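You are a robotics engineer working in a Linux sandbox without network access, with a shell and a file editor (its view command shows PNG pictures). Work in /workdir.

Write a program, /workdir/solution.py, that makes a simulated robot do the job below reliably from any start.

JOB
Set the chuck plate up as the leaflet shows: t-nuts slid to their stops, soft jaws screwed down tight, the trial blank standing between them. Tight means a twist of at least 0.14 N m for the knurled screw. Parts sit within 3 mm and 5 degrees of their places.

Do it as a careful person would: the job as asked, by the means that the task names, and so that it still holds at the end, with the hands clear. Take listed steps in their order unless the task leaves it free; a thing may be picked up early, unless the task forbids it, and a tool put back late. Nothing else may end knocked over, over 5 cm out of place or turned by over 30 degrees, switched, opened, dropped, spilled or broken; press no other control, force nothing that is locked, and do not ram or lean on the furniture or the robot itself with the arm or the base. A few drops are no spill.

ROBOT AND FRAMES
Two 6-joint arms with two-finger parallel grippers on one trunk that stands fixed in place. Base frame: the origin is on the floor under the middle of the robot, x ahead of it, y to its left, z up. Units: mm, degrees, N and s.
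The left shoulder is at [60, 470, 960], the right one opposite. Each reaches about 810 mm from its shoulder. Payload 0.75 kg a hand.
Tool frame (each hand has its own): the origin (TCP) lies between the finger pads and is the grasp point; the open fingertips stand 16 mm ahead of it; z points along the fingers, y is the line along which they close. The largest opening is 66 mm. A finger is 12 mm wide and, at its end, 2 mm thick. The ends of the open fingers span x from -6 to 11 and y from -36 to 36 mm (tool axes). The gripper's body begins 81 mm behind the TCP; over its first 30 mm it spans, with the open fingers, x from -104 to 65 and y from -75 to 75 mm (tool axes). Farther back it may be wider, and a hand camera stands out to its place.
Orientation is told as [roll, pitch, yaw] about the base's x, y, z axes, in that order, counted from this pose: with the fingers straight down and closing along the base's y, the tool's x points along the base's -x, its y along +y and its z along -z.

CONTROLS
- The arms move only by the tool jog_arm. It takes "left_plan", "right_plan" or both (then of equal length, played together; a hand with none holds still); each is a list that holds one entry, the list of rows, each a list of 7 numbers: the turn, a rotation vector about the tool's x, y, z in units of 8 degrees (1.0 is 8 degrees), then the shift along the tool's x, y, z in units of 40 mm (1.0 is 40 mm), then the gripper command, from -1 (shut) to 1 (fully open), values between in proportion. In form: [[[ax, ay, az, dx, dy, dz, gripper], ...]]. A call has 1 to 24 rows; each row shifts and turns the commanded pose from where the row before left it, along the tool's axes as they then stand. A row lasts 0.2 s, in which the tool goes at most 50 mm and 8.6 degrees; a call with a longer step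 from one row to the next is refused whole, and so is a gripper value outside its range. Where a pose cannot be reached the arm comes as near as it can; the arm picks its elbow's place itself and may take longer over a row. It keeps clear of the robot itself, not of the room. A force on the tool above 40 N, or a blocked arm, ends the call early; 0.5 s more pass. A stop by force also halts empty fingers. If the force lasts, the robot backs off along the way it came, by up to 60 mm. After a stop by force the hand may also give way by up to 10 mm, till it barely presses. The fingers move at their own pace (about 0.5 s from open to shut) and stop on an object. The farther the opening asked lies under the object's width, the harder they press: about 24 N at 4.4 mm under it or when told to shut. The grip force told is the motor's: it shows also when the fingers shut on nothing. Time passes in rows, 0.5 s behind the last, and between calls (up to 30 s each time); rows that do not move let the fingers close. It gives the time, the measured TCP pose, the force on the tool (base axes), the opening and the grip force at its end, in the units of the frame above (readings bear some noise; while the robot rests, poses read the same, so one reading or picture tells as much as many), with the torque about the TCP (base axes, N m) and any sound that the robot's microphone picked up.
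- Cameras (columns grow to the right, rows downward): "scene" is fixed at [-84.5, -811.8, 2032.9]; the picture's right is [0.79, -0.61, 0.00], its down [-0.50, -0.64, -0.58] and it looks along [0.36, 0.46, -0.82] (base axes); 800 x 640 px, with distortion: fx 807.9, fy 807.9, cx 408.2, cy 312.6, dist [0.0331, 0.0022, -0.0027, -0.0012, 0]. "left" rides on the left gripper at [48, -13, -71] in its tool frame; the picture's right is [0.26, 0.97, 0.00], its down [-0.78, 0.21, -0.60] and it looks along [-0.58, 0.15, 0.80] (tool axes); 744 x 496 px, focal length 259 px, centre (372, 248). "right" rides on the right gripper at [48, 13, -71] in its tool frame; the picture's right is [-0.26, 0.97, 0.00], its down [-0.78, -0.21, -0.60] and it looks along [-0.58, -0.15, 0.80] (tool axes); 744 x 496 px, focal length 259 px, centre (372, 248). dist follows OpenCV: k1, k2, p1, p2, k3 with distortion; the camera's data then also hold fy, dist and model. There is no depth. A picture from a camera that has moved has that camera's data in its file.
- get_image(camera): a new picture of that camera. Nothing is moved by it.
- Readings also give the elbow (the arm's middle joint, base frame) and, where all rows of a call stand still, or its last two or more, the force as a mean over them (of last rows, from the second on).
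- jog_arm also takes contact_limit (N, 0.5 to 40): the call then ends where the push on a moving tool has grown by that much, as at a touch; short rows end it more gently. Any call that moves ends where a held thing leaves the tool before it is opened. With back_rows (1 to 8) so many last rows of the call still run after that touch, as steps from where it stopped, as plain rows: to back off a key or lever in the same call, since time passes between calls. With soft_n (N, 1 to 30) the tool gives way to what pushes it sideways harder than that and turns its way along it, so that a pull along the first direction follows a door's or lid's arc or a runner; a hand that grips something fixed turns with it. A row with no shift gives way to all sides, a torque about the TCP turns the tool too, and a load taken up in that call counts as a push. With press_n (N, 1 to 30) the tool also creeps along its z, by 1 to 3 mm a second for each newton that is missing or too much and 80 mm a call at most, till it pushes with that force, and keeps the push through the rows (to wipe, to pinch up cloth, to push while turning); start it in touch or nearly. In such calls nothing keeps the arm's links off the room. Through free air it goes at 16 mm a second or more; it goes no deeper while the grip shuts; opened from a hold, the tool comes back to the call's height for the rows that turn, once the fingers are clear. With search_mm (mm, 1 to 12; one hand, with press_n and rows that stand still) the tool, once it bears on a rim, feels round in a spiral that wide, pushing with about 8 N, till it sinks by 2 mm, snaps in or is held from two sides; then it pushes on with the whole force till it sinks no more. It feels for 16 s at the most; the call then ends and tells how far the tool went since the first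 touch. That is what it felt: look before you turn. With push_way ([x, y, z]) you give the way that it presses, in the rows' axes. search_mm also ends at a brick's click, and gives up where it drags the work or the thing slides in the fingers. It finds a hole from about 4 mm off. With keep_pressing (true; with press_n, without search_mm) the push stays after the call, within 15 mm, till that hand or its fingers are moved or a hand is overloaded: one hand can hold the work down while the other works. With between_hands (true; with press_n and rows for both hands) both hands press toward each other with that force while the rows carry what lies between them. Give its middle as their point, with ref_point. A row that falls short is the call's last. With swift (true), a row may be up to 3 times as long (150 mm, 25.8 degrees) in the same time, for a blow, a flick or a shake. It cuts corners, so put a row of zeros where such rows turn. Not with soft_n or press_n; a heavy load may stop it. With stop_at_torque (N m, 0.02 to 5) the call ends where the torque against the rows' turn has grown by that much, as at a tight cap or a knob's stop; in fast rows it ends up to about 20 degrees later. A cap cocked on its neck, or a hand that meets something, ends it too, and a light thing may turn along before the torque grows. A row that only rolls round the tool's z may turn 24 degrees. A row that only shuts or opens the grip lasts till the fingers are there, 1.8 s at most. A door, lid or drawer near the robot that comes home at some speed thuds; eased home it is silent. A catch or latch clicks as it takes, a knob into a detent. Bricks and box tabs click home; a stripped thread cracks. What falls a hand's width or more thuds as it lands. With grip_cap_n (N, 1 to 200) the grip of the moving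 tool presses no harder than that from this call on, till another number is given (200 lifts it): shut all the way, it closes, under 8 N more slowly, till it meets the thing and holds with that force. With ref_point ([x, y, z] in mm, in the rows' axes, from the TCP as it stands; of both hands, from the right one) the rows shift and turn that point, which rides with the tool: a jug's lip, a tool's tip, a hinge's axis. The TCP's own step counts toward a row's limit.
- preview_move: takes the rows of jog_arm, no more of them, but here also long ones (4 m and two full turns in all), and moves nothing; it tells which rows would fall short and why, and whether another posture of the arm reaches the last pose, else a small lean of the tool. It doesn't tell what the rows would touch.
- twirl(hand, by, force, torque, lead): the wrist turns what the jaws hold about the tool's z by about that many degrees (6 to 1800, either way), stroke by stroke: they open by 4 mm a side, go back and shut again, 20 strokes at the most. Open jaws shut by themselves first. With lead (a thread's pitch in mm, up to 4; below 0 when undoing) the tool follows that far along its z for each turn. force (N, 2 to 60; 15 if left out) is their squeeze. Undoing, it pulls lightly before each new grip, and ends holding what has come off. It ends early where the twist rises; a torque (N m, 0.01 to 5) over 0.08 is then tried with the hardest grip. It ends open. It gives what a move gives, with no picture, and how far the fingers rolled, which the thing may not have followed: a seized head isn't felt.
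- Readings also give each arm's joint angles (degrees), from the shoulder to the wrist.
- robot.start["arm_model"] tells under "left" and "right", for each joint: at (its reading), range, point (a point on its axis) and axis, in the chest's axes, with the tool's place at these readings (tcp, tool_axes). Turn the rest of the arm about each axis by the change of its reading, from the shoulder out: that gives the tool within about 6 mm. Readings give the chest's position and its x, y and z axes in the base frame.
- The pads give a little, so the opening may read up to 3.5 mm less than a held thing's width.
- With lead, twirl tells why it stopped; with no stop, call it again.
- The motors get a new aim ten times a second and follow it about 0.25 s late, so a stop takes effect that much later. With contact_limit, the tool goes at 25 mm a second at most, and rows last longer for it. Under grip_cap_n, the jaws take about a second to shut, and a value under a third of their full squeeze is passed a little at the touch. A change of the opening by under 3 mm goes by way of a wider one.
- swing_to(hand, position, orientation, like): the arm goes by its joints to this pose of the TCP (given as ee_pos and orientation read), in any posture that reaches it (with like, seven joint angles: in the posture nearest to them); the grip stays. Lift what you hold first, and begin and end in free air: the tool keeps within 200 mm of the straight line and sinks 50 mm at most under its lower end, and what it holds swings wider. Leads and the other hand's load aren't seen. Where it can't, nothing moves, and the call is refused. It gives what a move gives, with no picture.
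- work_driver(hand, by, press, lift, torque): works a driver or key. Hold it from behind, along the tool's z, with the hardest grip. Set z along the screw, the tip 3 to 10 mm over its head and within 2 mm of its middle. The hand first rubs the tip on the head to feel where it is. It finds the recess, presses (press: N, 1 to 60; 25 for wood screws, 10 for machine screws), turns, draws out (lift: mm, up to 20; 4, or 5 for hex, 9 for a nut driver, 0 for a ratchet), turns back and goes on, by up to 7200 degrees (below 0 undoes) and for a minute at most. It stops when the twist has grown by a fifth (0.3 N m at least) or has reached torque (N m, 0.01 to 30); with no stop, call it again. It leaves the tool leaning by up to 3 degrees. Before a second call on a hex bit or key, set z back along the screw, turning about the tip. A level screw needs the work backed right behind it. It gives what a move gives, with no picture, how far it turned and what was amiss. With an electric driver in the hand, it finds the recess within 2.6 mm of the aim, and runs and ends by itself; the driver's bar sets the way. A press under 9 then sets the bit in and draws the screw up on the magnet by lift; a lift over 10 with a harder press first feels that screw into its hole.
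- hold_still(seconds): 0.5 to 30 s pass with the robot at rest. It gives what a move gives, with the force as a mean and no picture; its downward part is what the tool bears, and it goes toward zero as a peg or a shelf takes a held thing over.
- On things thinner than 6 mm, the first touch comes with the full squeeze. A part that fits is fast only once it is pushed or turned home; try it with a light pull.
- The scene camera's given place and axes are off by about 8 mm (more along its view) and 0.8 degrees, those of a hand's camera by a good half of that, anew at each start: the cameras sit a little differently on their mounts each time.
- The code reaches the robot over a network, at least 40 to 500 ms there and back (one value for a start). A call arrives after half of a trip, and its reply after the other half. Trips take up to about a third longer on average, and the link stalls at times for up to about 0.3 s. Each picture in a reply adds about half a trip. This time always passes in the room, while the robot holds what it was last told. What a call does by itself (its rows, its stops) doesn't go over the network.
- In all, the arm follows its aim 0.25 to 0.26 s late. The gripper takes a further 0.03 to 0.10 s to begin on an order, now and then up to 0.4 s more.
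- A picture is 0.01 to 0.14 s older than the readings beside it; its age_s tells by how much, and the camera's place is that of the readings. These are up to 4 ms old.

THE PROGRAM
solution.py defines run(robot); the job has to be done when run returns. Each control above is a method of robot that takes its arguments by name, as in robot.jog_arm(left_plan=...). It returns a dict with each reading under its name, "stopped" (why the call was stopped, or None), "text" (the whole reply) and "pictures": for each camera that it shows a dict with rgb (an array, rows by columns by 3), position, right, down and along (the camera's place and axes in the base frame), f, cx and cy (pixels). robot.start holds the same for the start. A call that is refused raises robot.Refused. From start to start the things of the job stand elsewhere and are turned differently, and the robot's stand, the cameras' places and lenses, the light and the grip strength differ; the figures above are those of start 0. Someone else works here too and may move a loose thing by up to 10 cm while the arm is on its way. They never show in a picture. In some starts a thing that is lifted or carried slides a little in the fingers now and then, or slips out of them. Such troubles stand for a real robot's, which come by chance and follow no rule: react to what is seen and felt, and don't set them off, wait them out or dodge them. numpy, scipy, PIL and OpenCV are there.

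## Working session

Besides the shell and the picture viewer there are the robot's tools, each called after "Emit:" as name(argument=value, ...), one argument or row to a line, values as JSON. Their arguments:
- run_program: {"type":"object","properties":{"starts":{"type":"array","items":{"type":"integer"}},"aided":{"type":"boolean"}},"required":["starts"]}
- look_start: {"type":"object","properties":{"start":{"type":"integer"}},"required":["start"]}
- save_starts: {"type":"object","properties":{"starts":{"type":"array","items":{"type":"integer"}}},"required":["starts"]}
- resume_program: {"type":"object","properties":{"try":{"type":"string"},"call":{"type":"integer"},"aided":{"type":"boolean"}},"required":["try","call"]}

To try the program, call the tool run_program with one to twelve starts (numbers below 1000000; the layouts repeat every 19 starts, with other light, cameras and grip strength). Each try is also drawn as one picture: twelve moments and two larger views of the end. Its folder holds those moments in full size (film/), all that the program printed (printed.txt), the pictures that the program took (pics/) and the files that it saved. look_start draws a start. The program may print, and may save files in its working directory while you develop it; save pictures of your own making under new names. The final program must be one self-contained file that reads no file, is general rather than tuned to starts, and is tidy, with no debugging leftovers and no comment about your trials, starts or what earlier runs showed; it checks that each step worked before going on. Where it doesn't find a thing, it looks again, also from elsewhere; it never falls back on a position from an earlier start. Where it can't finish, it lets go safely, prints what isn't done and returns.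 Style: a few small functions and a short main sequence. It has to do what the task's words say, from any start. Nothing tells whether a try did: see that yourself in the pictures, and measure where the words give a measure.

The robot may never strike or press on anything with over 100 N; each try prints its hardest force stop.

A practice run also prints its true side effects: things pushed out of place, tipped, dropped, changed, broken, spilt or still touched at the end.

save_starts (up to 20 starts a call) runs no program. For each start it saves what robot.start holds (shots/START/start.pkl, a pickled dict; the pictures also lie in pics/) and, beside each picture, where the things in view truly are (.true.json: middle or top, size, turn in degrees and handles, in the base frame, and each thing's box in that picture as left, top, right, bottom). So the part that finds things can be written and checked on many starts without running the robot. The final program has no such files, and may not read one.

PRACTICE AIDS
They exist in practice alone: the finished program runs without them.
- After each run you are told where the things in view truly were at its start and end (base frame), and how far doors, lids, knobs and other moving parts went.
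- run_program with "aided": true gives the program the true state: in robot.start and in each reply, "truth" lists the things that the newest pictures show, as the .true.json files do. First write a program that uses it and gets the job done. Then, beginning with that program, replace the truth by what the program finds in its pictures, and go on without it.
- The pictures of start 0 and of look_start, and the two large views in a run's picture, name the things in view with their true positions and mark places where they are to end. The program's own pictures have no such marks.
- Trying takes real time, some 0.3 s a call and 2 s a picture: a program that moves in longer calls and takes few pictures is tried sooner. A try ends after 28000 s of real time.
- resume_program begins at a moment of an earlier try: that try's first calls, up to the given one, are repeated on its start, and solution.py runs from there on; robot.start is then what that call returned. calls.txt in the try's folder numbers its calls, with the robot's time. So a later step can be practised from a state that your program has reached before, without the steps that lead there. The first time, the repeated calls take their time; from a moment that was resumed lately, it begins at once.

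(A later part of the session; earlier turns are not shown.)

View /workdir/v/sc0.jpg

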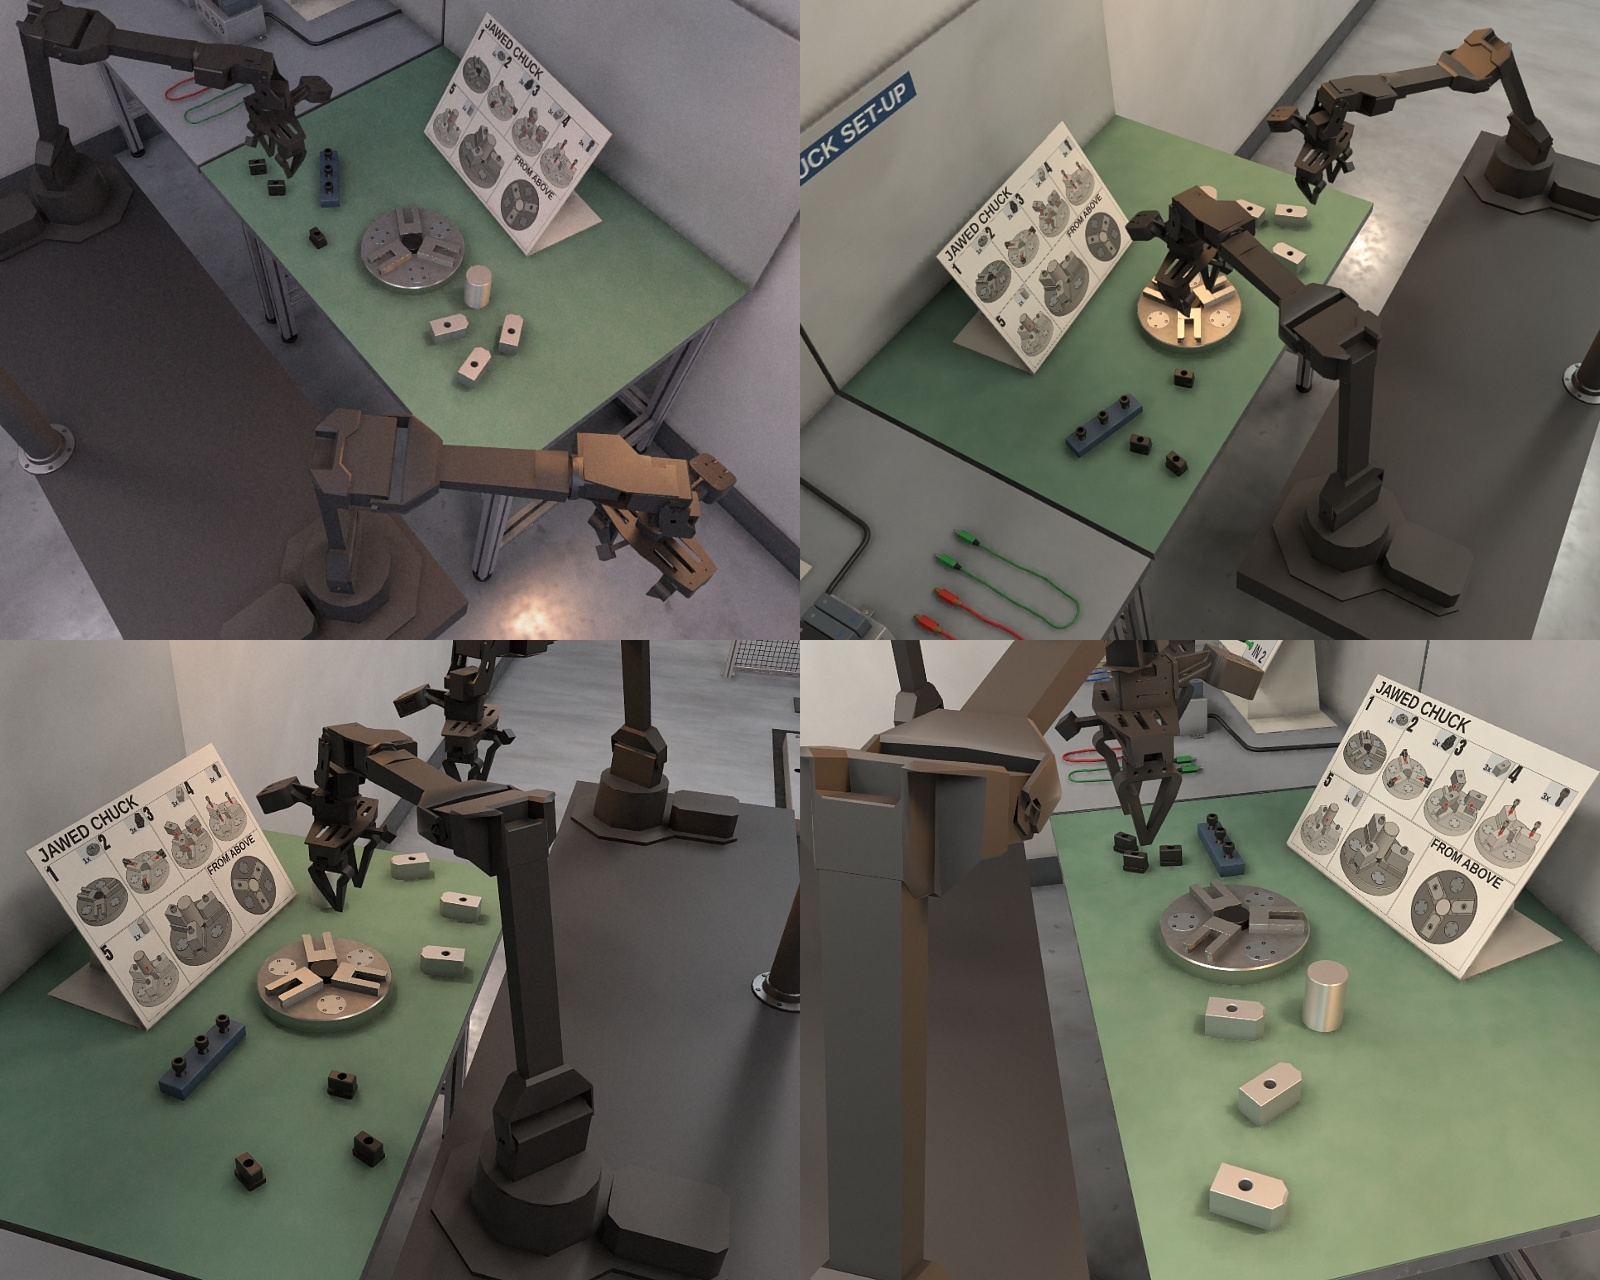

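View /workdir/v/sc8.jpg

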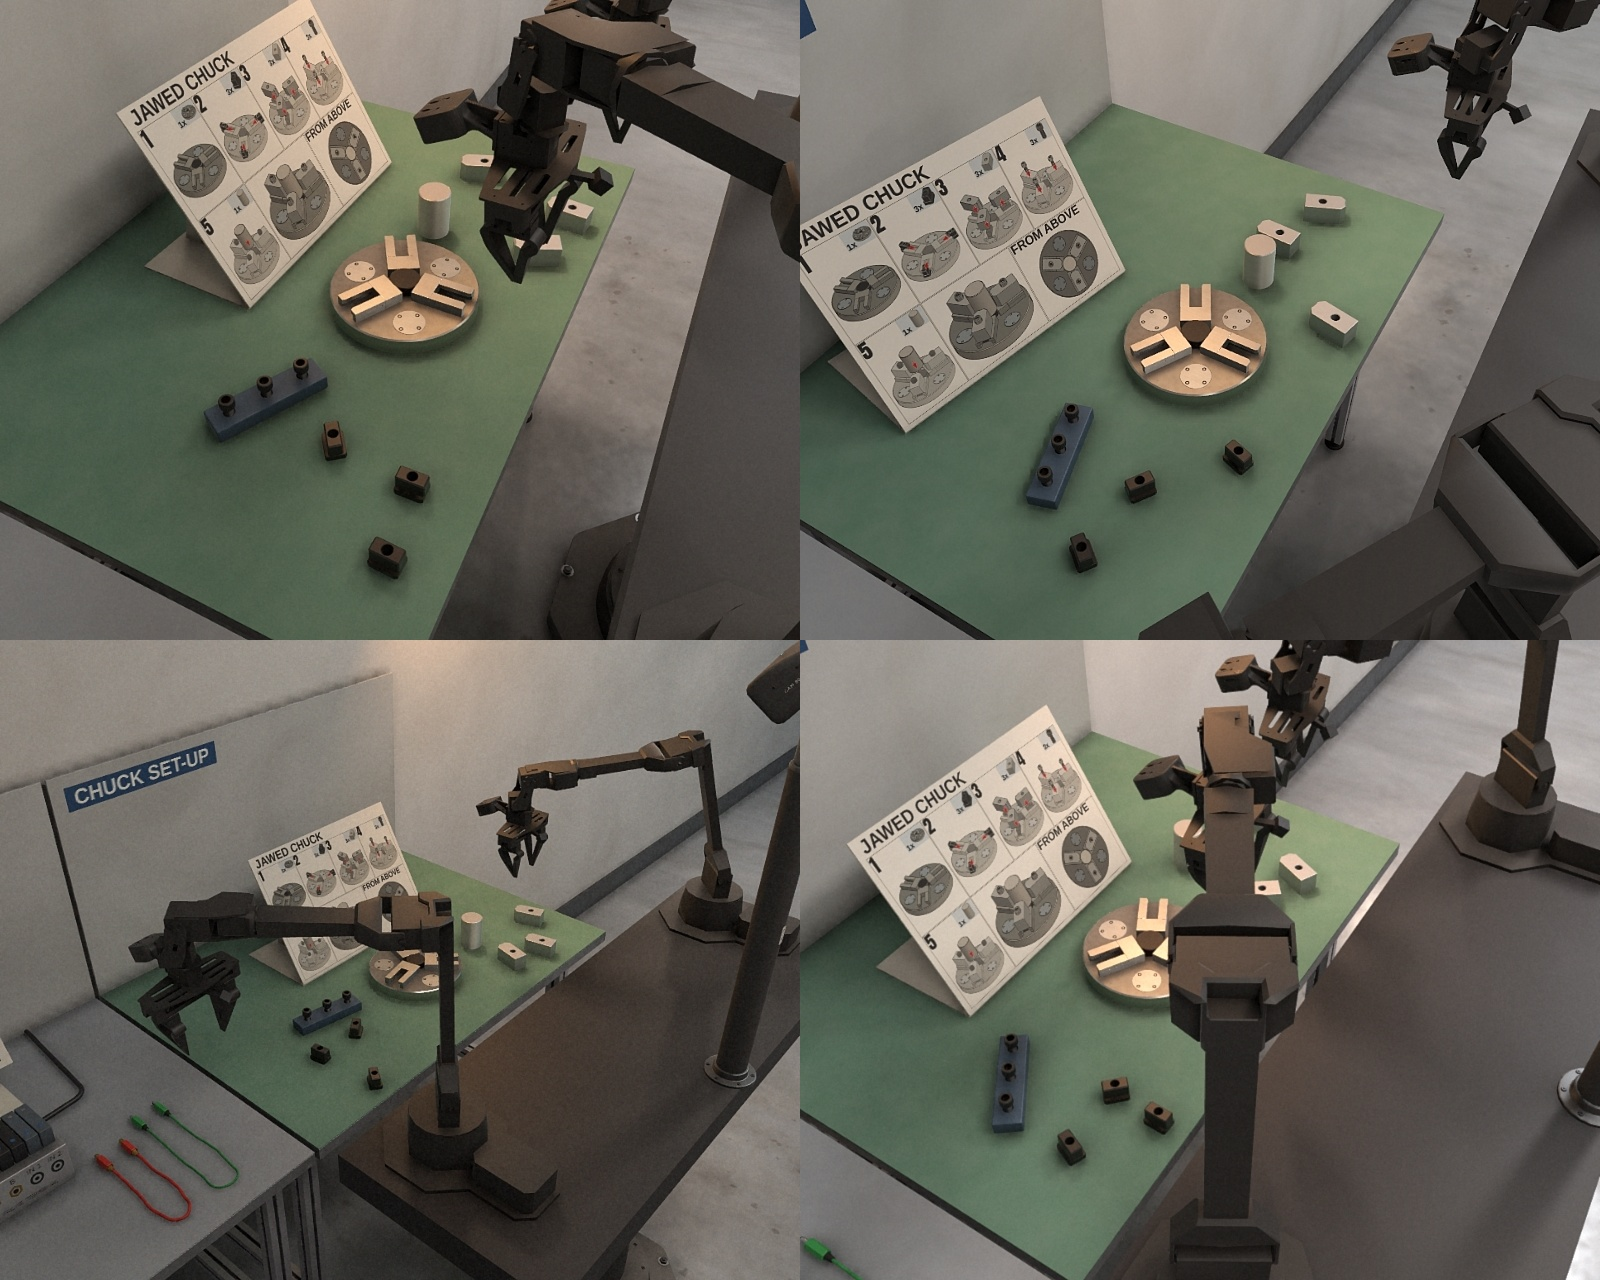

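```bash
cd /workdir; python3 -c "
import pickle,cv2,numpy as np
def im(s,c='scene'): return pickle.load(open(f'shots/{s}/start.pkl','rb'))['pictures'][c]['rgb'][...,::-1]
a=im(3)[20:360,460:800]; b=im(17); c=im(14)
cv2.imwrite('v/a.jpg',cv2.resize(a,None,fx=3.5,fy=3.5,interpolation=cv2.INTER_CUBIC))
cv2.imwrite('v/b.jpg',np.hstack([b,c]))
"
```

```text
(no output)
```

View /workdir/v/a.jpg

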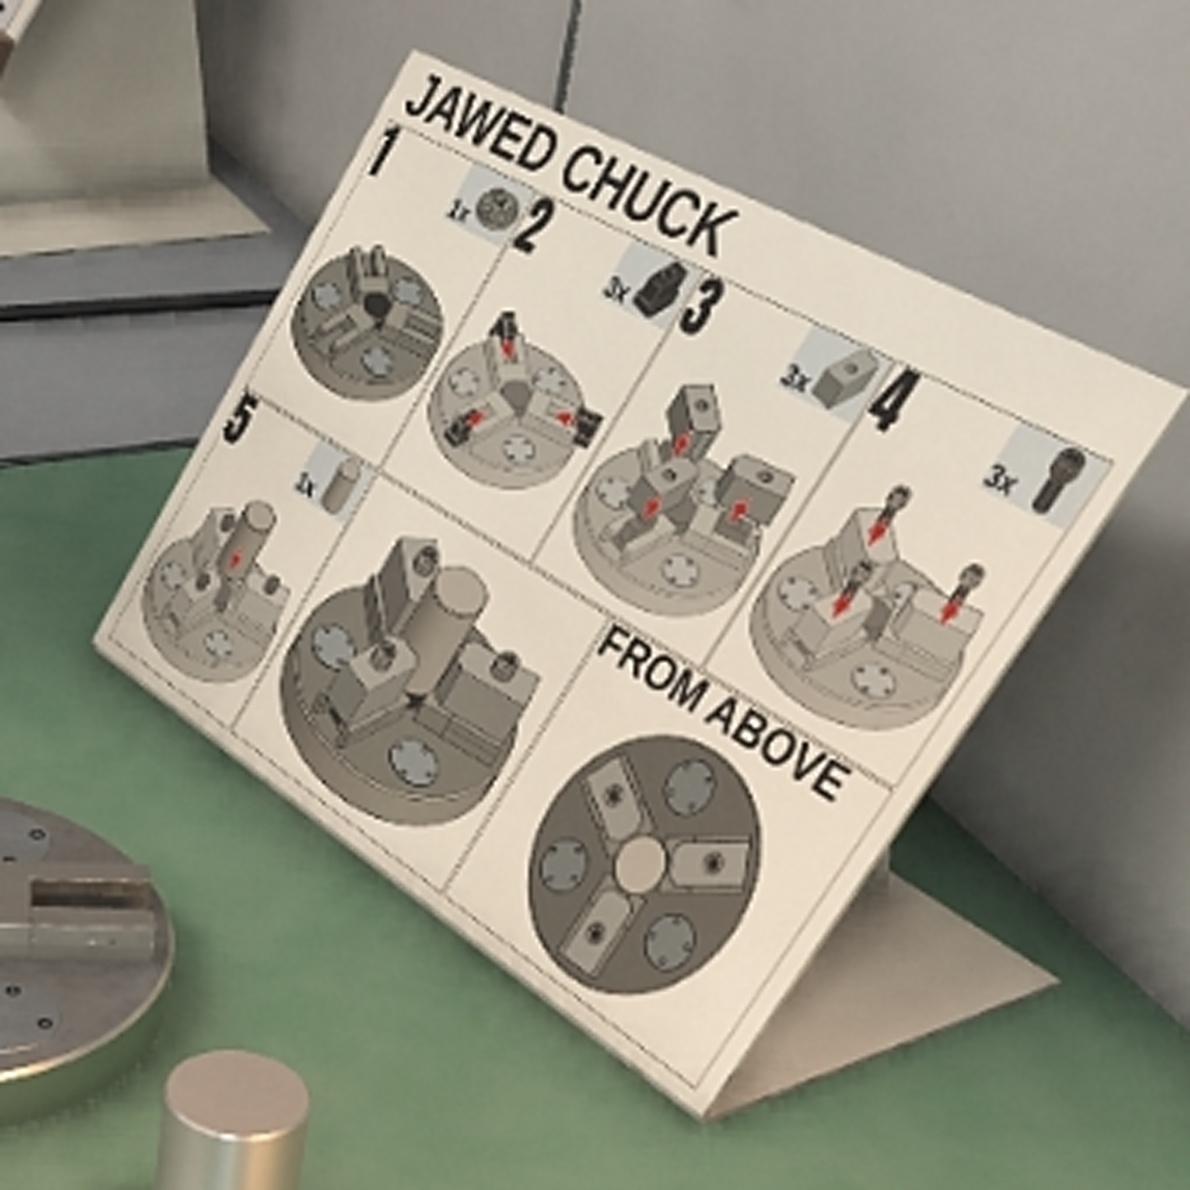

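Emit:
look_start(
  start=17,
)

```text
time: 0.0
left_ee_pos: [334.7, 111.3, 1019.3]
left_orientation: [0.7, 0.6, -0.2]
left_wrist_force: [-0.5, 0.2, 0.6]
left_torque: [-0.01, -0.03, 0.03]
left_finger_gap: 66.1
left_grasp_force: 0.0
left_joint angles: [52.5, 19.2, 0.0, 71.6, 0.1, 90.0, 52.3]
left_elbow: [154.0, 346.9, 1223.8]
right_ee_pos: [324.0, -139.2, 1011.3]
right_orientation: [-0.6, 0.5, 0.4]
right_wrist_force: [0.4, 0.7, -0.1]
right_torque: [-0.01, 0.0, -0.01]
right_finger_gap: 66.1
right_grasp_force: 0.1
right_joint angles: [51.4, 13.3, 0.0, 81.9, 0.1, 85.6, 51.0]
right_elbow: [139.0, -371.0, 1237.9]
chest position: [-0.1, -0.1, 959.9]
chest axes: [[1.0, 0.0, 0.0], [0.0, 1.0, 0.0], [0.0, 0.0, 1.0]]
pictures: runs/002_start17/pics/000_scene.png, runs/002_start17/pics/000_right.png, runs/002_start17/pics/000_left.png
```

```bash
mkdir -p /workdir/dev; cd /workdir; cat > dev/base0.py <<'EOF'
import numpy as np, pickle, time
from scipy.spatial.transform import Rotation as Rot
R0=np.diag([-1.,1,-1])
def ori2R(o): return Rot.from_euler('xyz',o,degrees=True).as_matrix()@R0
def R2ori(R): return Rot.from_matrix(R@R0).as_euler('xyz',degrees=True)
def Rz(a): return Rot.from_euler('z',a,degrees=True).as_matrix()
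def Ry(a): return Rot.from_euler('y',a,degrees=True).as_matrix()
def toolR(az,lean=0): return Rz(az)@Ry(-lean)@R0
LOG=[]
class Arm:
    def __init__(s,robot,h):
        s.r=robot; s.h=h; s.g=1.0; s.take(robot.start); s.cp=s.p.copy(); s.cR=s.R.copy()
    def take(s,rep):
        s.rep=rep; s.p=np.array(rep[s.h+'_ee_pos']); s.R=ori2R(rep[s.h+'_orientation'])
    def rows(s,p0,R0_,p,R,step=40,astep=7,n=None):
        rv=Rot.from_matrix(R0_.T@R).as_rotvec(degrees=True)
        n=n or int(max(1,np.ceil(np.linalg.norm(p-p0)/step),np.ceil(np.linalg.norm(rv)/astep)))
        out=[]
        for i in range(n):
            Ri=R0_@Rot.from_rotvec(rv*i/n,degrees=True).as_matrix()
            out.append([*(rv/n/8),*(Ri.T@(p-p0)/n/40),s.g])
        return [[float(v) for v in r] for r in out]
    def go(s,p,R,frm='cmd',step=40,**kw):
        p=np.array(p,float)
        rows=s.rows(*( (s.cp,s.cR) if frm=='cmd' else (s.p,s.R)),p,R,step)
        for i in range(0,len(rows),24):
            rep=s.r.jog_arm(**{s.h+'_plan':[rows[i:i+24]]},**kw); s.take(rep)
        s.cp=p; s.cR=R
        print(s.h,'go',p.round(1),R2ori(R).round(1),'->',(s.p-p).round(1),Rot.from_matrix(s.R@R.T).as_rotvec(degrees=True).round(1),'F',rep[s.h+'_wrist_force'],'t',rep['time'],rep['stopped'],list(rep['pictures']))
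        return rep
    def pic(s,tag,cam=None):
        rep=s.r.get_image(camera=cam or s.h); LOG.append((tag,{k:v for k,v in rep.items()})); return rep
def save(): pickle.dump(LOG,open('log.pkl','wb'))
EOF
cat > dev/e1.py <<'EOF'
def run(robot):
    L=Arm(robot,'left')
    print([a for a in dir(robot) if not a.startswith('_')])
    T={}
    for t in robot.start['truth'] if isinstance(robot.start['truth'],list) else robot.start['truth']['things']: T.setdefault(t['name'],[]).append(t)
    print(robot.start['truth'])
    r=L.go([400,250,950],toolR(-30)); print(r['text']); print(r.keys())
    for i in range(3):
        r=L.go([400,250,950],toolR(-30))
    r=L.pic('a'); print(r['text'], r.keys())
    for i in range(5):
        L.go([400+i+1,250,950],toolR(-30))
    for i in range(5):
        L.go([405,250,950+i+1],toolR(-30))
    for i in range(5):
        L.go([405,250,955-i-1],toolR(-30))
    L.go([447,160,900],toolR(-30)); L.pic('p1')
    L.go([447,160,850],toolR(-30)); L.pic('p2')
    L.go([447,160,815],toolR(-30)); L.pic('p3')
    L.go([447,160,850],toolR(-30,-25)); L.pic('p4')
    L.go([400,200,830],toolR(-30,20)); L.pic('p5')
    L.go([400,200,900],toolR(-30,20))
    L.go([346,385,850],toolR(-30)); L.pic('n1')
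    L.go([346,385,800],toolR(-30)); L.pic('n2')
    L.go([346,385,850],toolR(-30))
    L.go([491,400,850],toolR(0)); L.pic('s1')
    L.go([491,400,815],toolR(0)); L.pic('s2')
    L.go([491,400,900],toolR(0))
    L.g=-1
    L.go([491,400,950],toolR(0)); L.pic('shut')
    L.g=1
    L.go([560,270,950],toolR(0,70)); L.pic('leaf')
    L.go([600,270,900],toolR(0,80)); L.pic('leaf2')
    L.go([500,270,980],toolR(0,30))
    save()
EOF
cat dev/base0.py dev/e1.py > solution.py
```

```text
(no output)
```

Emit:
run_program(
  starts=[3],
  aided=true,
)

```text
start 3: the program ran to its end; ended at 38 s after 48 calls; force stops 0; side effects: none; picture: runs/003_start3/film.png
truly, at the start (base frame, mm): bare chuck plate middle [447.0, 160.0, 761.0], turned -17.0 degrees; t-nut middle [341.0, 447.0, 754.0], turned -48.0 degrees; soft jaw middle [395.0, -26.0, 757.0], turned 157.0 degrees; t-nut middle [346.0, 385.0, 754.0], turned -30.0 degrees; soft jaw middle [401.0, -152.0, 757.0], turned -154.0 degrees; t-nut middle [406.0, 391.0, 754.0], turned -9.0 degrees; soft jaw middle [337.0, -276.0, 757.0], turned 145.0 degrees; trial blank middle [506.0, -34.0, 777.0], turned 77.0 degrees; knurled screw middle [491.0, 450.0, 765.0], turned -90.0 degrees; knurled screw middle [491.0, 400.0, 765.0], turned -90.0 degrees; knurled screw middle [492.0, 350.0, 765.0], turned -90.0 degrees; screw holder middle [491.0, 400.0, 751.0], turned -90.0 degrees; leaflet middle [753.0, 219.0, 873.0], turned -76.0 degrees
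truly, at the end (base frame, mm): bare chuck plate middle [447.0, 160.0, 761.0], turned -17.0 degrees; t-nut middle [341.0, 447.0, 754.0], turned -48.0 degrees; soft jaw middle [395.0, -26.0, 757.0], turned 157.0 degrees; t-nut middle [346.0, 385.0, 754.0], turned -30.0 degrees; soft jaw middle [401.0, -152.0, 757.0], turned -154.0 degrees; t-nut middle [406.0, 391.0, 754.0], turned -9.0 degrees; soft jaw middle [337.0, -276.0, 757.0], turned 145.0 degrees; trial blank middle [506.0, -34.0, 777.0], turned 77.0 degrees; knurled screw middle [491.0, 450.0, 765.0], turned -90.0 degrees; knurled screw middle [491.0, 400.0, 765.0], turned -90.0 degrees; knurled screw middle [492.0, 350.0, 765.0], turned -90.0 degrees; screw holder middle [491.0, 400.0, 751.0], turned -90.0 degrees; leaflet middle [753.0, 219.0, 873.0], turned -76.0 degrees
 0.1] F [-1.4, 1.7, -0.7] t 11.1 None []
left go [405. 250. 955.] [  0.   0. -30.] -> [-1.1  0.3 -2. ] [0.1 0.2 0.1] F [-2.1, 1.1, -1.0] t 11.8 None []
left go [405. 250. 954.] [  0.   0. -30.] -> [-0.9  0.2 -0.9] [0.1 0.2 0.1] F [-1.1, 0.8, -0.4] t 12.6 None []
left go [405. 250. 953.] [  0.   0. -30.] -> [-0.6  0.1  0.2] [0.  0.1 0.1] F [-0.6, -0.2, 0.5] t 13.4 None []
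left go [405. 250. 952.] [  0.   0. -30.] -> [-0.1 -0.2  1.2] [0.  0.  0.1] F [-0.9, 0.0, 0.7] t 14.2 None []
left go [405. 250. 951.] [  0.   0. -30.] -> [ 0.3 -0.3  2.4] [-0.1 -0.2  0.1] F [-0.6, -0.1, 0.4] t 14.9 None []
left go [405. 250. 950.] [  0.   0. -30.] -> [ 0.8 -0.8  3.1] [-0.2 -0.3  0.1] F [0.9, 0.3, 2.2] t 15.7 None []
left go [447. 160. 900.] [  0.   0. -30.] -> [-1.6  2.1  0.4] [0.  0.1 0. ] F [-2.1, 2.6, -1.3] t 16.9 None []
left go [447. 160. 850.] [  0.   0. -30.] -> [ 2.1 -0.7  5.6] [-0.2 -0.4 -0. ] F [0.8, -0.6, 1.5] t 17.9 None []
left go [447. 160. 815.] [  0.   0. -30.] -> [ 2.4 -0.9  5.6] [-0.2 -0.3 -0. ] F [1.8, -0.3, 0.9] t 18.8 None []
left go [447. 160. 850.] [ -0.  25. -30.] -> [0.4 0.2 0.4] [ 0.2 -0.4 -0.1] F [-4.6, 3.1, -0.1] t 20.3 None []
left go [400. 200. 830.] [  0. -20. -30.] -> [ 2.   1.2 -5. ] [0.9 0.6 0.3] F [2.0, -1.5, -1.3] t 22.4 None []
left go [400. 200. 900.] [  0. -20. -30.] -> [-0.8  3.7 -9.8] [1.3 0.7 0.2] F [0.5, 0.2, -1.8] t 23.4 None []
left go [346. 385. 850.] [  0.   0. -30.] -> [ 3.  -3.3 -1.2] [-0.2 -0.1 -0. ] F [2.4, -1.2, -1.6] t 25.0 None []
left go [346. 385. 800.] [  0.   0. -30.] -> [ 3.7 -3.3  5.3] [-0.3 -0.7 -0.1] F [-0.1, 0.0, 0.7] t 26.1 None []
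left go [346. 385. 850.] [  0.   0. -30.] -> [-3.5 -1.1 -4.8] [ 0.   0.7 -0.1] F [-0.2, 0.4, -1.9] t 27.2 None []
left go [491. 400. 850.] [0. 0. 0.] -> [-3.  -2.1  0.6] [-0.1  0.1 -0.4] F [-3.0, 1.0, 0.3] t 28.8 None []
left go [491. 400. 815.] [0. 0. 0.] -> [ 2.2 -2.9  5.8] [-0.2 -0.7 -0.2] F [1.0, -0.6, 0.9] t 29.6 None []
left go [491. 400. 900.] [0. 0. 0.] -> [ -4.2  -1.4 -10.9] [ 0.1  1.3 -0.2] F [-0.5, 0.2, -1.6] t 30.9 None []
left go [491. 400. 950.] [0. 0. 0.] -> [ -2.3  -0.9 -11. ] [ 0.   1.4 -0.2] F [-0.2, -0.6, -1.9] t 31.9 None []
left go [560. 270. 950.] [  0. -70.   0.] -> [ 0.8 -1.7  5.1] [-0.8  0.2  0.1] F [1.2, 0.4, 0.1] t 34.8 None []
left go [600. 270. 900.] [  0. -80.   0.] -> [-3.   0.6  0.4] [-0.1  1.   0. ] F [-1.7, 1.2, 1.3] t 35.9 None []
left go [500. 270. 980.] [  0. -30.   0.] -> [ -1.8  -0.1 -12.1] [ 0.8  1.1 -0.1] F [-0.8, -0.6, -1.3] t 38.1 None []
```

```bash
cd /workdir; ls runs/003_start3 runs/003_start3/pics; cut -c1-700 runs/003_start3/printed.txt | head -80; head -20 runs/003_start3/calls.txt
```

```text
runs/003_start3:
calls.txt
film
film.png
log.pkl
pics
printed.txt
solution.py

runs/003_start3/pics:
000_left.json
000_left.png
000_right.json
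000_right.png
000_scene.json
000_scene.png
005_left.json
005_left.png
025_left.json
025_left.png
027_left.json
027_left.png
029_left.json
029_left.png
031_left.json
031_left.png
034_left.json
034_left.png
037_left.json
037_left.png
039_left.json
039_left.png
043_left.json
043_left.png
045_left.json
045_left.png
048_left.json
048_left.png
051_left.json
051_left.png
053_left.json
053_left.png
['Refused', 'start']
[{'name': 'bare chuck plate', 'centre': [447.0, 160.0, 761.0], 'size': [212.0, 211.0, 42.0], 'yaw': -17.0, 'tilt': 0, 'foot_top_z': [740.0, 782.0]}, {'name': 't-nut', 'centre': [341.0, 447.0, 754.0], 'size': [36.0, 26.0, 28.0], 'yaw': -48.0, 'tilt': 0, 'foot_top_z': [740.0, 768.0]}, {'name': 'soft jaw', 'centre': [395.0, -26.0, 757.0], 'size': [70.0, 35.0, 34.0], 'yaw': 157.0, 'tilt': 0, 'foot_top_z': [740.0, 774.0]}, {'name': 't-nut', 'centre': [346.0, 385.0, 754.0], 'size': [36.0, 26.0, 28.0], 'yaw': -30.0, 'tilt': 0, 'foot_top_z': [740.0, 768.0]}, {'name': 'soft jaw', 'centre': [401.0, -152.0, 757.0], 'size': [70.0, 35.0, 34.0], 'yaw': -154.0, 'tilt': 0, 'foot_top_z': [740.0, 774.0]}, {'n
left go [400. 250. 950.] [  0.   0. -30.] -> [-2.3  2.7  0.2] [0.1 0.3 0.4] F [-1.4, 0.8, 0.1] t 1.6 None []
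time: 1.6
left_ee_pos: [397.7, 252.7, 950.2]
left_orientation: [0.0, 0.3, -29.6]
left_wrist_force: [-1.4, 0.8, 0.1]
left_torque: [0.03, 0.06, 0.01]
left_finger_gap: 65.9
left_grasp_force: 0.1
left_joint angles: [32.8, 11.3, 0.0, 96.6, 0.0, 72.4, 3.1]
left_elbow: [158.9, 406.0, 1241.9]
right_ee_pos: [280.1, -67.1, 1067.2]
right_orientation: [-0.9, 0.3, 0.2]
right_wrist_force: [-1.3, -2.0, -0.9]
right_torque: [0.08, 0.0, -0.02]
right_finger_gap: 65.9
right_grasp_force: 0.1
right_joint angles: [61.4, 21.8, 0.0, 58.5, -0.1, 100.6, 61.1]
right_elbow: [140.0, -324.0, 1216.2]
left joints allow a turn about the tool's z of: [170.0, -170.0]
chest position: [0.0, -0.0, 960.0]
chest axes: [[1.0, 0.0, 0.0], [0.0, 1.0, 0.0], [0.0, 0.0, 1.0]]
dict_keys(['stopped', 'text', 'time', 'left_ee_pos', 'left_orientation', 'left_wrist_force', 'left_torque', 'left_finger_gap', 'left_grasp_force', 'left_joint angles', 'left_elbow', 'right_ee_pos', 'right_orientation', 'right_wrist_force', 'right_torque', 'right_finger_gap', 'right_grasp_force', 'right_joint angles', 'right_elbow', "left joints allow a turn about the tool's z of", 'chest position', 'chest axes', 'truth', 'pictures'])
left go [400. 250. 950.] [  0.   0. -30.] -> [-2.   2.5  0.3] [0.1 0.3 0.4] F [-2.4, 0.7, -0.9] t 2.3 None []
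left go [400. 250. 950.] [  0.   0. -30.] -> [-1.8  2.4  0.4] [0.1 0.2 0.4] F [-1.5, 1.4, -0.8] t 3.1 None []
left go [400. 250. 950.] [  0.   0. -30.] -> [-1.8  2.1  0.4] [0.1 0.2 0.4] F [-2.2, 0.7, 0.3] t 3.9 None []
taken dict_keys(['stopped', 'text', 'taken', 'truth', 'pictures'])
left go [401. 250. 950.] [  0.   0. -30.] -> [-2.6  2.   0.5] [0.1 0.2 0.3] F [-1.8, 1.4, 0.0] t 5.0 None []
left go [402. 250. 950.] [  0.   0. -30.] -> [-2.3  1.2  0.2] [0.1 0.2 0.2] F [-1.7, 1.5, -0.8] t 5.7 None []
left go [403. 250. 950.] [  0.   0. -30.] -> [-2.7  0.8 -0.1] [0.  0.1 0.1] F [-2.2, 1.3, -0.2] t 6.5 None []
left go [404. 250. 950.] [  0.   0. -30.] -> [-2.2  0.1  0.6] [-0.  -0.1  0.1] F [-3.4, 2.1, -0.5] t 7.2 None []
left go [405. 250. 950.] [  0.   0. -30.] -> [-1.4 -0.1  0.4] [-0.  -0.1  0.1] F [-1.4, 1.4, -1.4] t 8.0 None []
left go [405. 250. 951.] [  0.   0. -30.] -> [-1.3  0.2 -0.5] [0.  0.  0.1] F [-1.7, 0.8, -0.7] t 8.8 None []
left go [405. 250. 952.] [  0.   0. -30.] -> [-1.6  0.4 -1.2] [0.  0.1 0.1] F [-2.1, 1.3, -0.3] t 9.6 None []
left go [405. 250. 953.] [  0.   0. -30.] -> [-1.2  0.3 -1.5] [0.  0.1 0.1] F [-3.0, 1.4, -0.4] t 10.3 None []
left go [405. 250. 954.] [  0.   0. -30.] -> [-1.  -0.2 -1.4] [0.  0.1 0.1] F [-1.4, 1.7, -0.7] t 11.1 None []
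left go [405. 250. 955.] [  0.   0. -30.] -> [-1.1  0.3 -2. ] [0.1 0.2 0.1] F [-2.1, 1.1, -1.0] t 11.8 None []
left go [405. 250. 954.] [  0.   0. -30.] -> [-0.9  0.2 -0.9] [0.1 0.2 0.1] F [-1.1, 0.8, -0.4] t 12.6 None []
left go [405. 250. 953.] [  0.   0. -30.] -> [-0.6  0.1  0.2] [0.  0.1 0.1] F [-0.6, -0.2, 0.5] t 13.4 None []
left go [405. 250. 952.] [  0.   0. -30.] -> [-0.1 -0.2  1.2] [0.  0.  0.1] F [-0.9, 0.0, 0.7] t 14.2 None []
left go [405. 250. 951.] [  0.   0. -30.] -> [ 0.3 -0.3  2.4] [-0.1 -0.2  0.1] F [-0.6, -0.1, 0.4] t 14.9 None []
left go [405. 250. 950.] [  0.   0. -30.] -> [ 0.8 -0.8  3.1] [-0.2 -0.3  0.1] F [0.9, 0.3, 2.2] t 15.7 None []
left go [447. 160. 900.] [  0.   0. -30.] -> [-1.6  2.1  0.4] [0.  0.1 0. ] F [-2.1, 2.6, -1.3] t 16.9 None []
left go [447. 160. 850.] [  0.   0. -30.] -> [ 2.1 -0.7  5.6] [-0.2 -0.4 -0. ] F [0.8, -0.6, 1.5] t 17.9 None []
left go [447. 160. 815.] [  0.   0. -30.] -> [ 2.4 -0.9  5.6] [-0.2 -0.3 -0. ] F [1.8, -0.3, 0.9] t 18.8 None []
left go [447. 160. 850.] [ -0.  25. -30.] -> [0.4 0.2 0.4] [ 0.2 -0.4 -0.1] F [-4.6, 3.1, -0.1] t 20.3 None []
left go [400. 200. 830.] [  0. -20. -30.] -> [ 2.   1.2 -5. ] [0.9 0.6 0.3] F [2.0, -1.5, -1.3] t 22.4 None []
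left go [400. 200. 900.] [  0. -20. -30.] -> [-0.8  3.7 -9.8] [1.3 0.7 0.2] F [0.5, 0.2, -1.8] t 23.4 None []
left go [346. 385. 850.] [  0.   0. -30.] -> [ 3.  -3.3 -1.2] [-0.2 -0.1 -0. ] F [2.4, -1.2, -1.6] t 25.0 None []
left go [346. 385. 800.] [  0.   0. -30.] -> [ 3.7 -3.3  5.3] [-0.3 -0.7 -0.1] F [-0.1, 0.0, 0.7] t 26.1 None []
left go [346. 385. 850.] [  0.   0. -30.] -> [-3.5 -1.1 -4.8] [ 0.   0.7 -0.1] F [-0.2, 0.4, -1.9] t 27.2 None []
left go [491. 400. 850.] [0. 0. 0.] -> [-3.  -2.1  0.6] [-0.1  0.1 -0.4] F [-3.0, 1.0, 0.3] t 28.8 None []
left go [491. 400. 815.] [0. 0. 0.] -> [ 2.2 -2.9  5.8] [-0.2 -0.7 -0.2] F [1.0, -0.6, 0.9] t 29.6 None []
left go [491. 400. 900.] [0. 0. 0.] -> [ -4.2  -1.4 -10.9] [ 0.1  1.3 -0.2] F [-0.5, 0.2, -1.6] t 30.9 None []
left go [491. 400. 950.] [0. 0. 0.] -> [ -2.3  -0.9 -11. ] [ 0.   1.4 -0.2] F [-0.2, -0.6, -1.9] t 31.9 None []
left go [560. 270. 950.] [  0. -70.   0.] -> [ 0.8 -1.7  5.1] [-0.8  0.2  0.1] F [1.2, 0.4, 0.1] t 34.8 None []
left go [600. 270. 900.] [  0. -80.   0.] -> [-3.   0.6  0.4] [-0.1  1.   0. ] F [-1.7, 1.2, 1.3] t 35.9 None []
left go [500. 270. 980.] [  0. -30.   0.] -> [ -1.8  -0.1 -12.1] [ 0.8  1.1 -0.1] F [-0.8, -0.6, -1.3] t 38.1 None []
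1 1.6 s jog_arm
2 2.3 s jog_arm
3 3.1 s jog_arm
4 3.9 s jog_arm
5 4.0 s get_image
6 5.0 s jog_arm
7 5.7 s jog_arm
8 6.5 s jog_arm
9 7.2 s jog_arm
10 8.0 s jog_arm
11 8.8 s jog_arm
12 9.6 s jog_arm
13 10.3 s jog_arm
14 11.1 s jog_arm
15 11.8 s jog_arm
16 12.6 s jog_arm
17 13.4 s jog_arm
18 14.2 s jog_arm
19 14.9 s jog_arm
20 15.7 s jog_arm
```

```bash
cd /workdir; cat > dev/mont.py <<'EOF'
import sys,cv2,numpy as np
def mont(ims,cols=2,out='v/m.jpg',sc=1):
    ims=[cv2.resize(i,None,fx=sc,fy=sc,interpolation=cv2.INTER_CUBIC if sc>1 else cv2.INTER_AREA) for i in ims]
    h=max(i.shape[0] for i in ims); w=max(i.shape[1] for i in ims)
    ims=[cv2.copyMakeBorder(i,0,h-i.shape[0],0,w-i.shape[1],cv2.BORDER_CONSTANT) for i in ims]
    while len(ims)%cols: ims.append(ims[0]*0)
    cv2.imwrite(out,np.vstack([np.hstack(ims[i:i+cols]) for i in range(0,len(ims),cols)]),[cv2.IMWRITE_JPEG_QUALITY,92])
if __name__=='__main__':
    mont([cv2.imread(f) for f in sys.argv[4:]],int(sys.argv[2]),sys.argv[1],float(sys.argv[3]))
EOF
P=runs/003_start3/pics; python3 dev/mont.py v/m.jpg 2 1 $P/0{25,27,29,31,34,37}_left.png;  python3 dev/mont.py v/m2.jpg 2 1 $P/0{39,43,45,48,51,53}_left.png
```

```text
(no output)
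```

View /workdir/v/m.jpg

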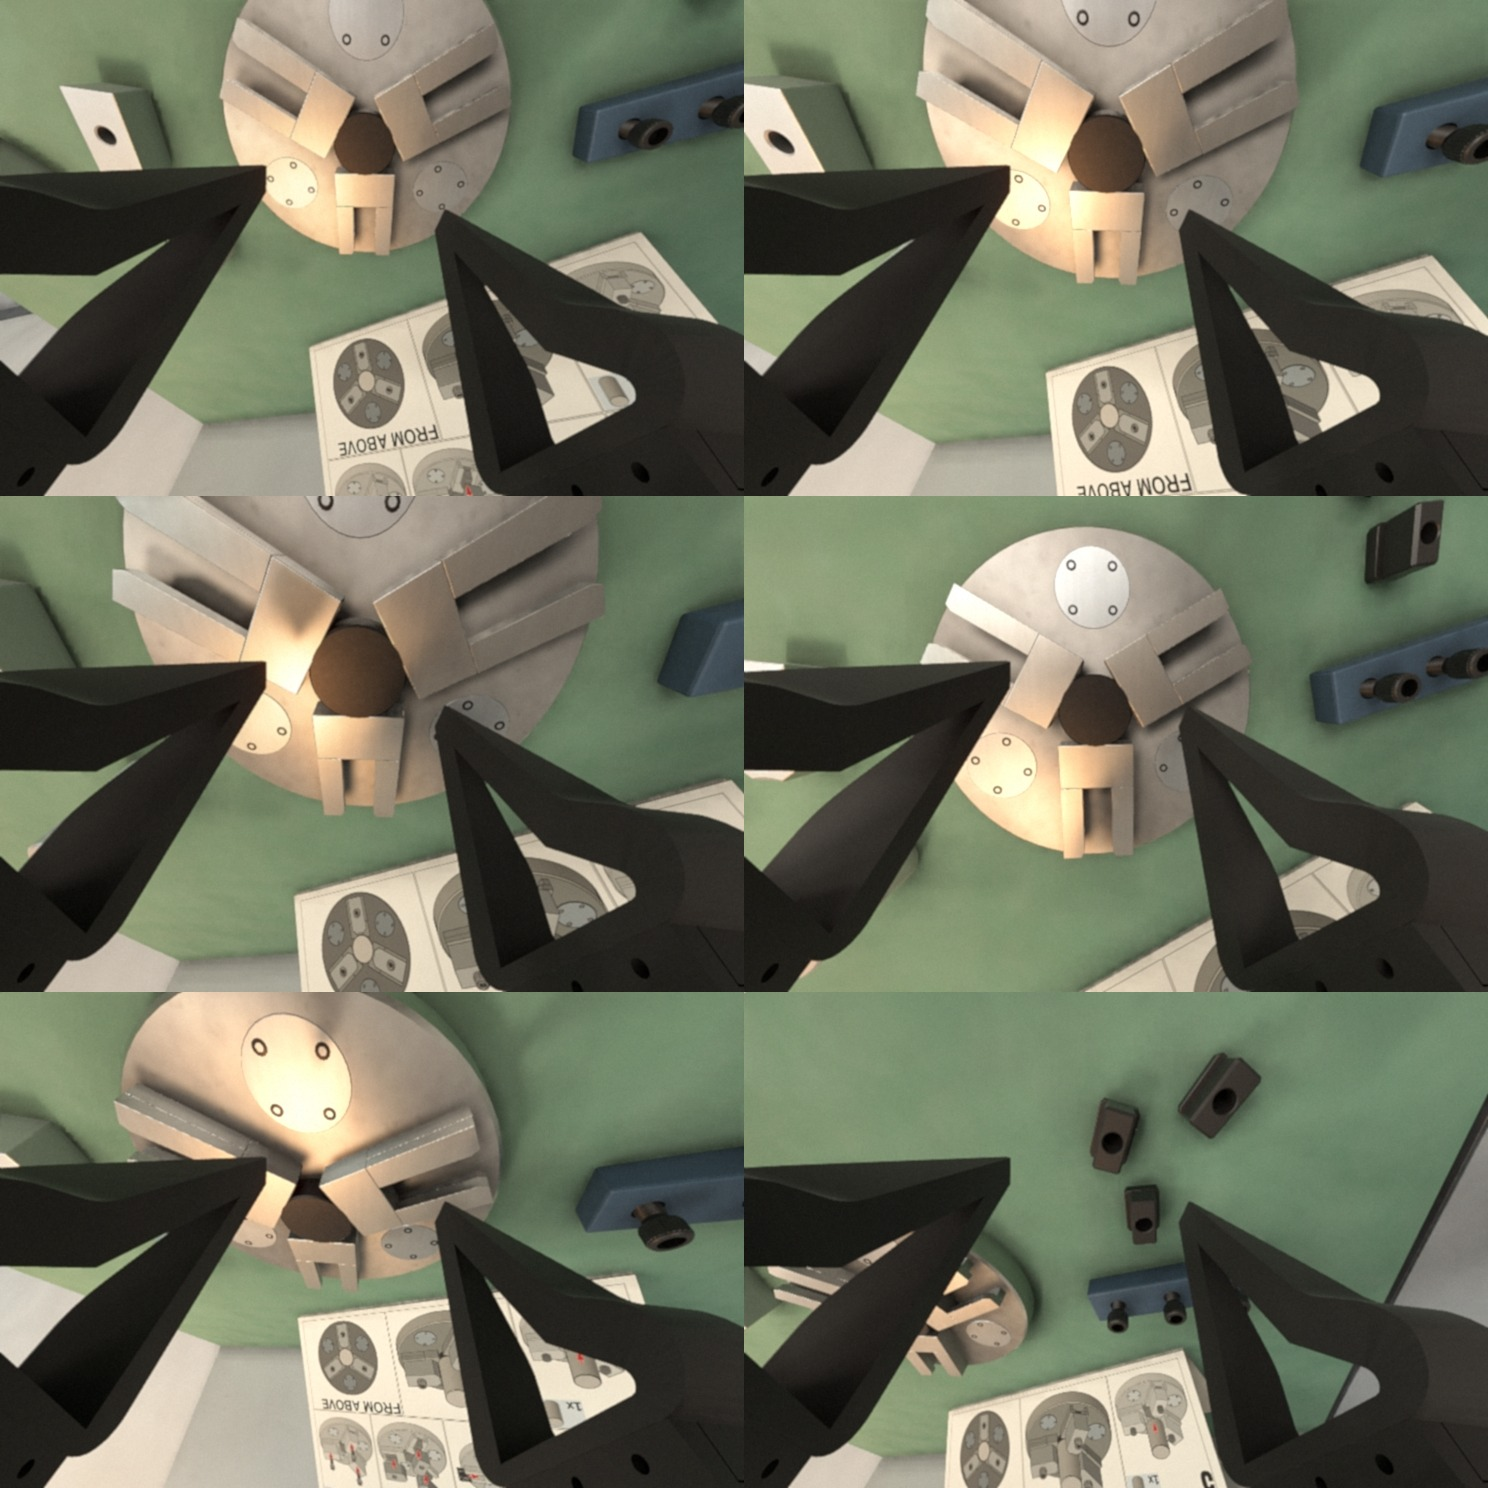

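View /workdir/v/m2.jpg

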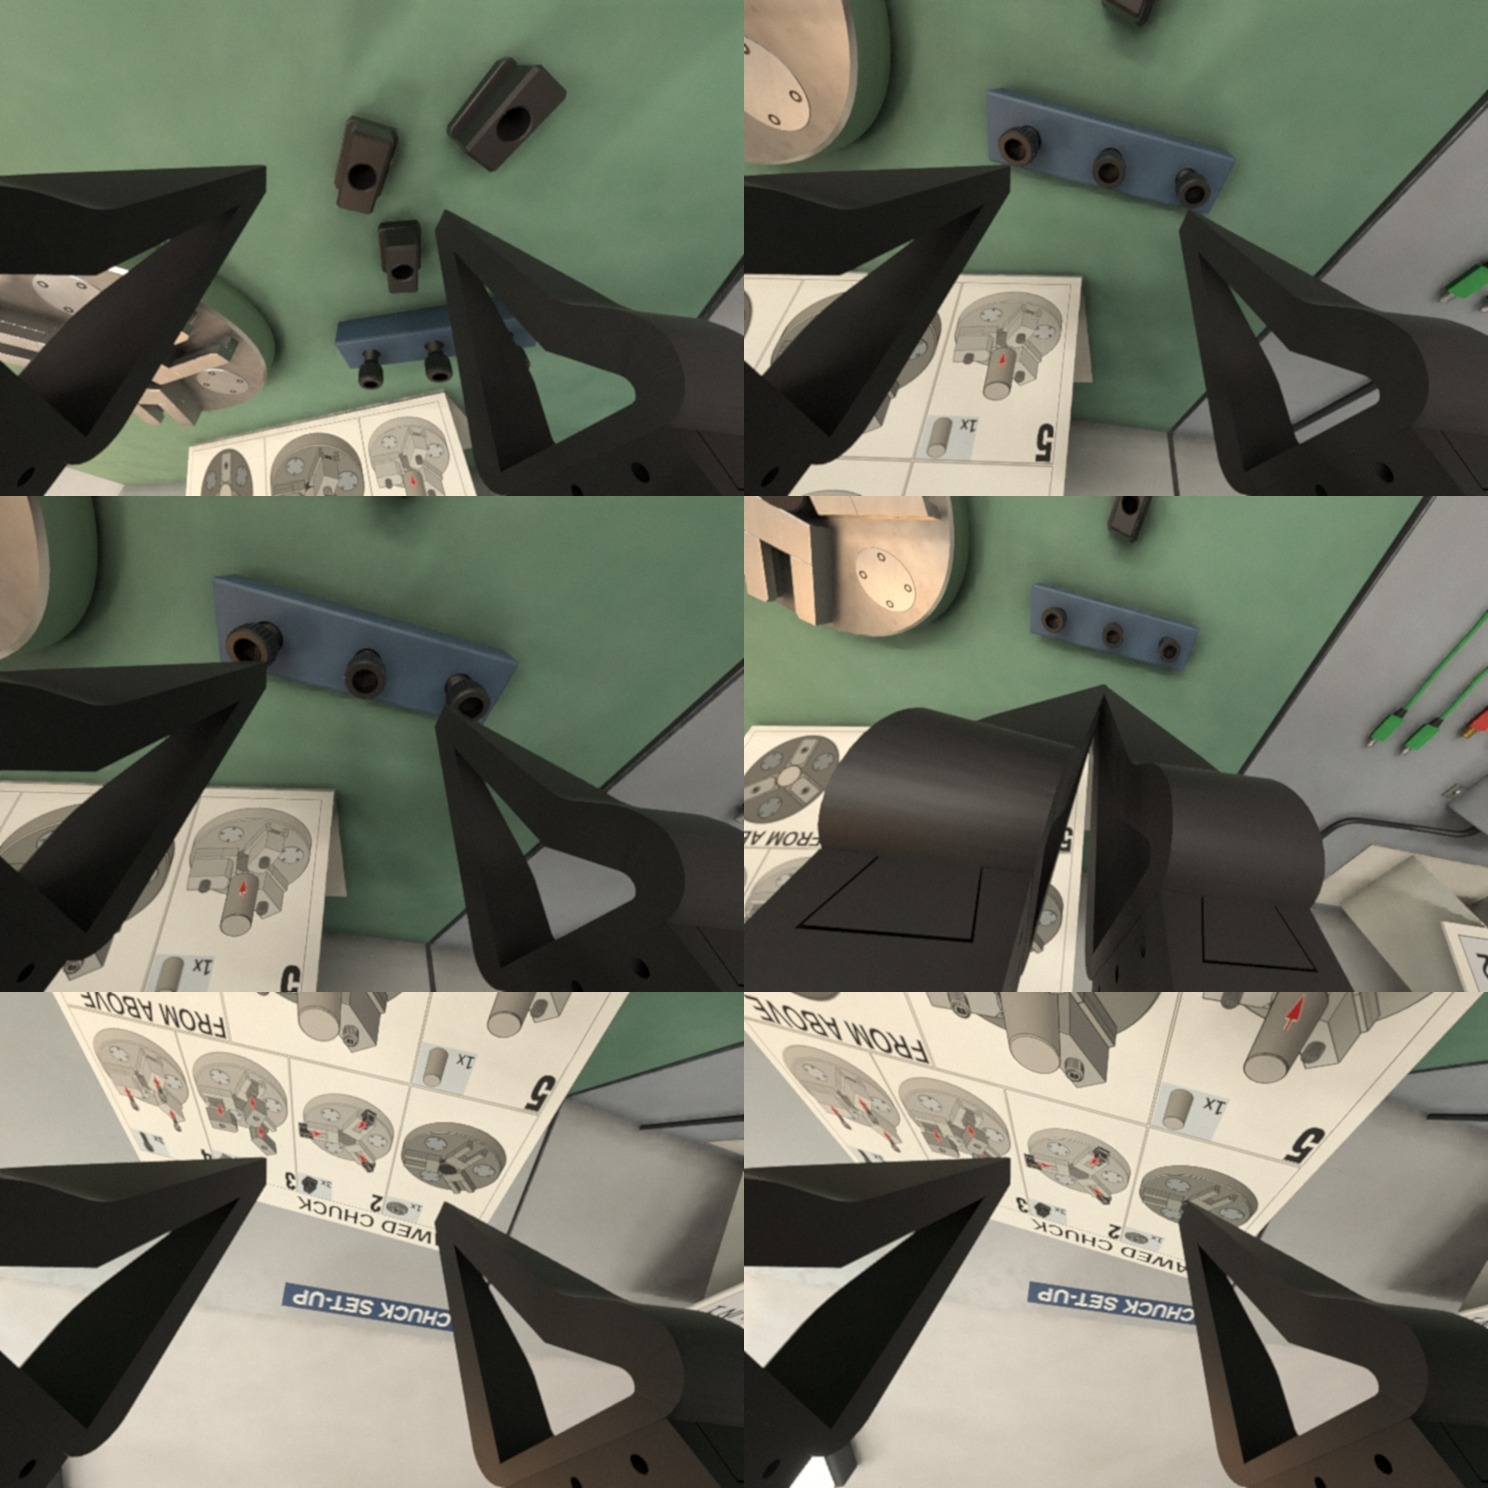

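```bash
cd /workdir; cat > dev/crop.py <<'EOF'
import sys,cv2,numpy as np
def crop(im,x0,y0,x1,y1,k,gamma=1,grid=10):
    c=im[y0:y1,x0:x1]
    c=(255*(c/255.)**gamma).astype(np.uint8)
    c=cv2.resize(c,None,fx=k,fy=k,interpolation=cv2.INTER_CUBIC)
    if grid:
        for x in range(-(-x0//grid)*grid,x1,grid):
            X=int((x-x0+.5)*k); cv2.line(c,(X,0),(X,6),(0,255,255),1)
            if x%(2*grid)==0: cv2.putText(c,str(x),(X-12,18),0,.4,(0,255,255),1)
        for y in range(-(-y0//grid)*grid,y1,grid):
            Y=int((y-y0+.5)*k); cv2.line(c,(0,Y),(6,Y),(0,255,255),1)
            if y%(2*grid)==0: cv2.putText(c,str(y),(8,Y+4),0,.4,(0,255,255),1)
    return c
if __name__=='__main__':
    a=sys.argv; cv2.imwrite(a[1],crop(cv2.imread(a[2]),*map(int,a[3:8]),float(a[8]) if len(a)>8 else 1))
EOF
P=runs/003_start3/pics; python3 dev/crop.py v/a.jpg $P/039_left.png 320 40 580 300 4 0.55; python3 dev/crop.py v/b.jpg $P/034_left.png 100 0 520 310 3 0.9
```

```text
(no output)
```

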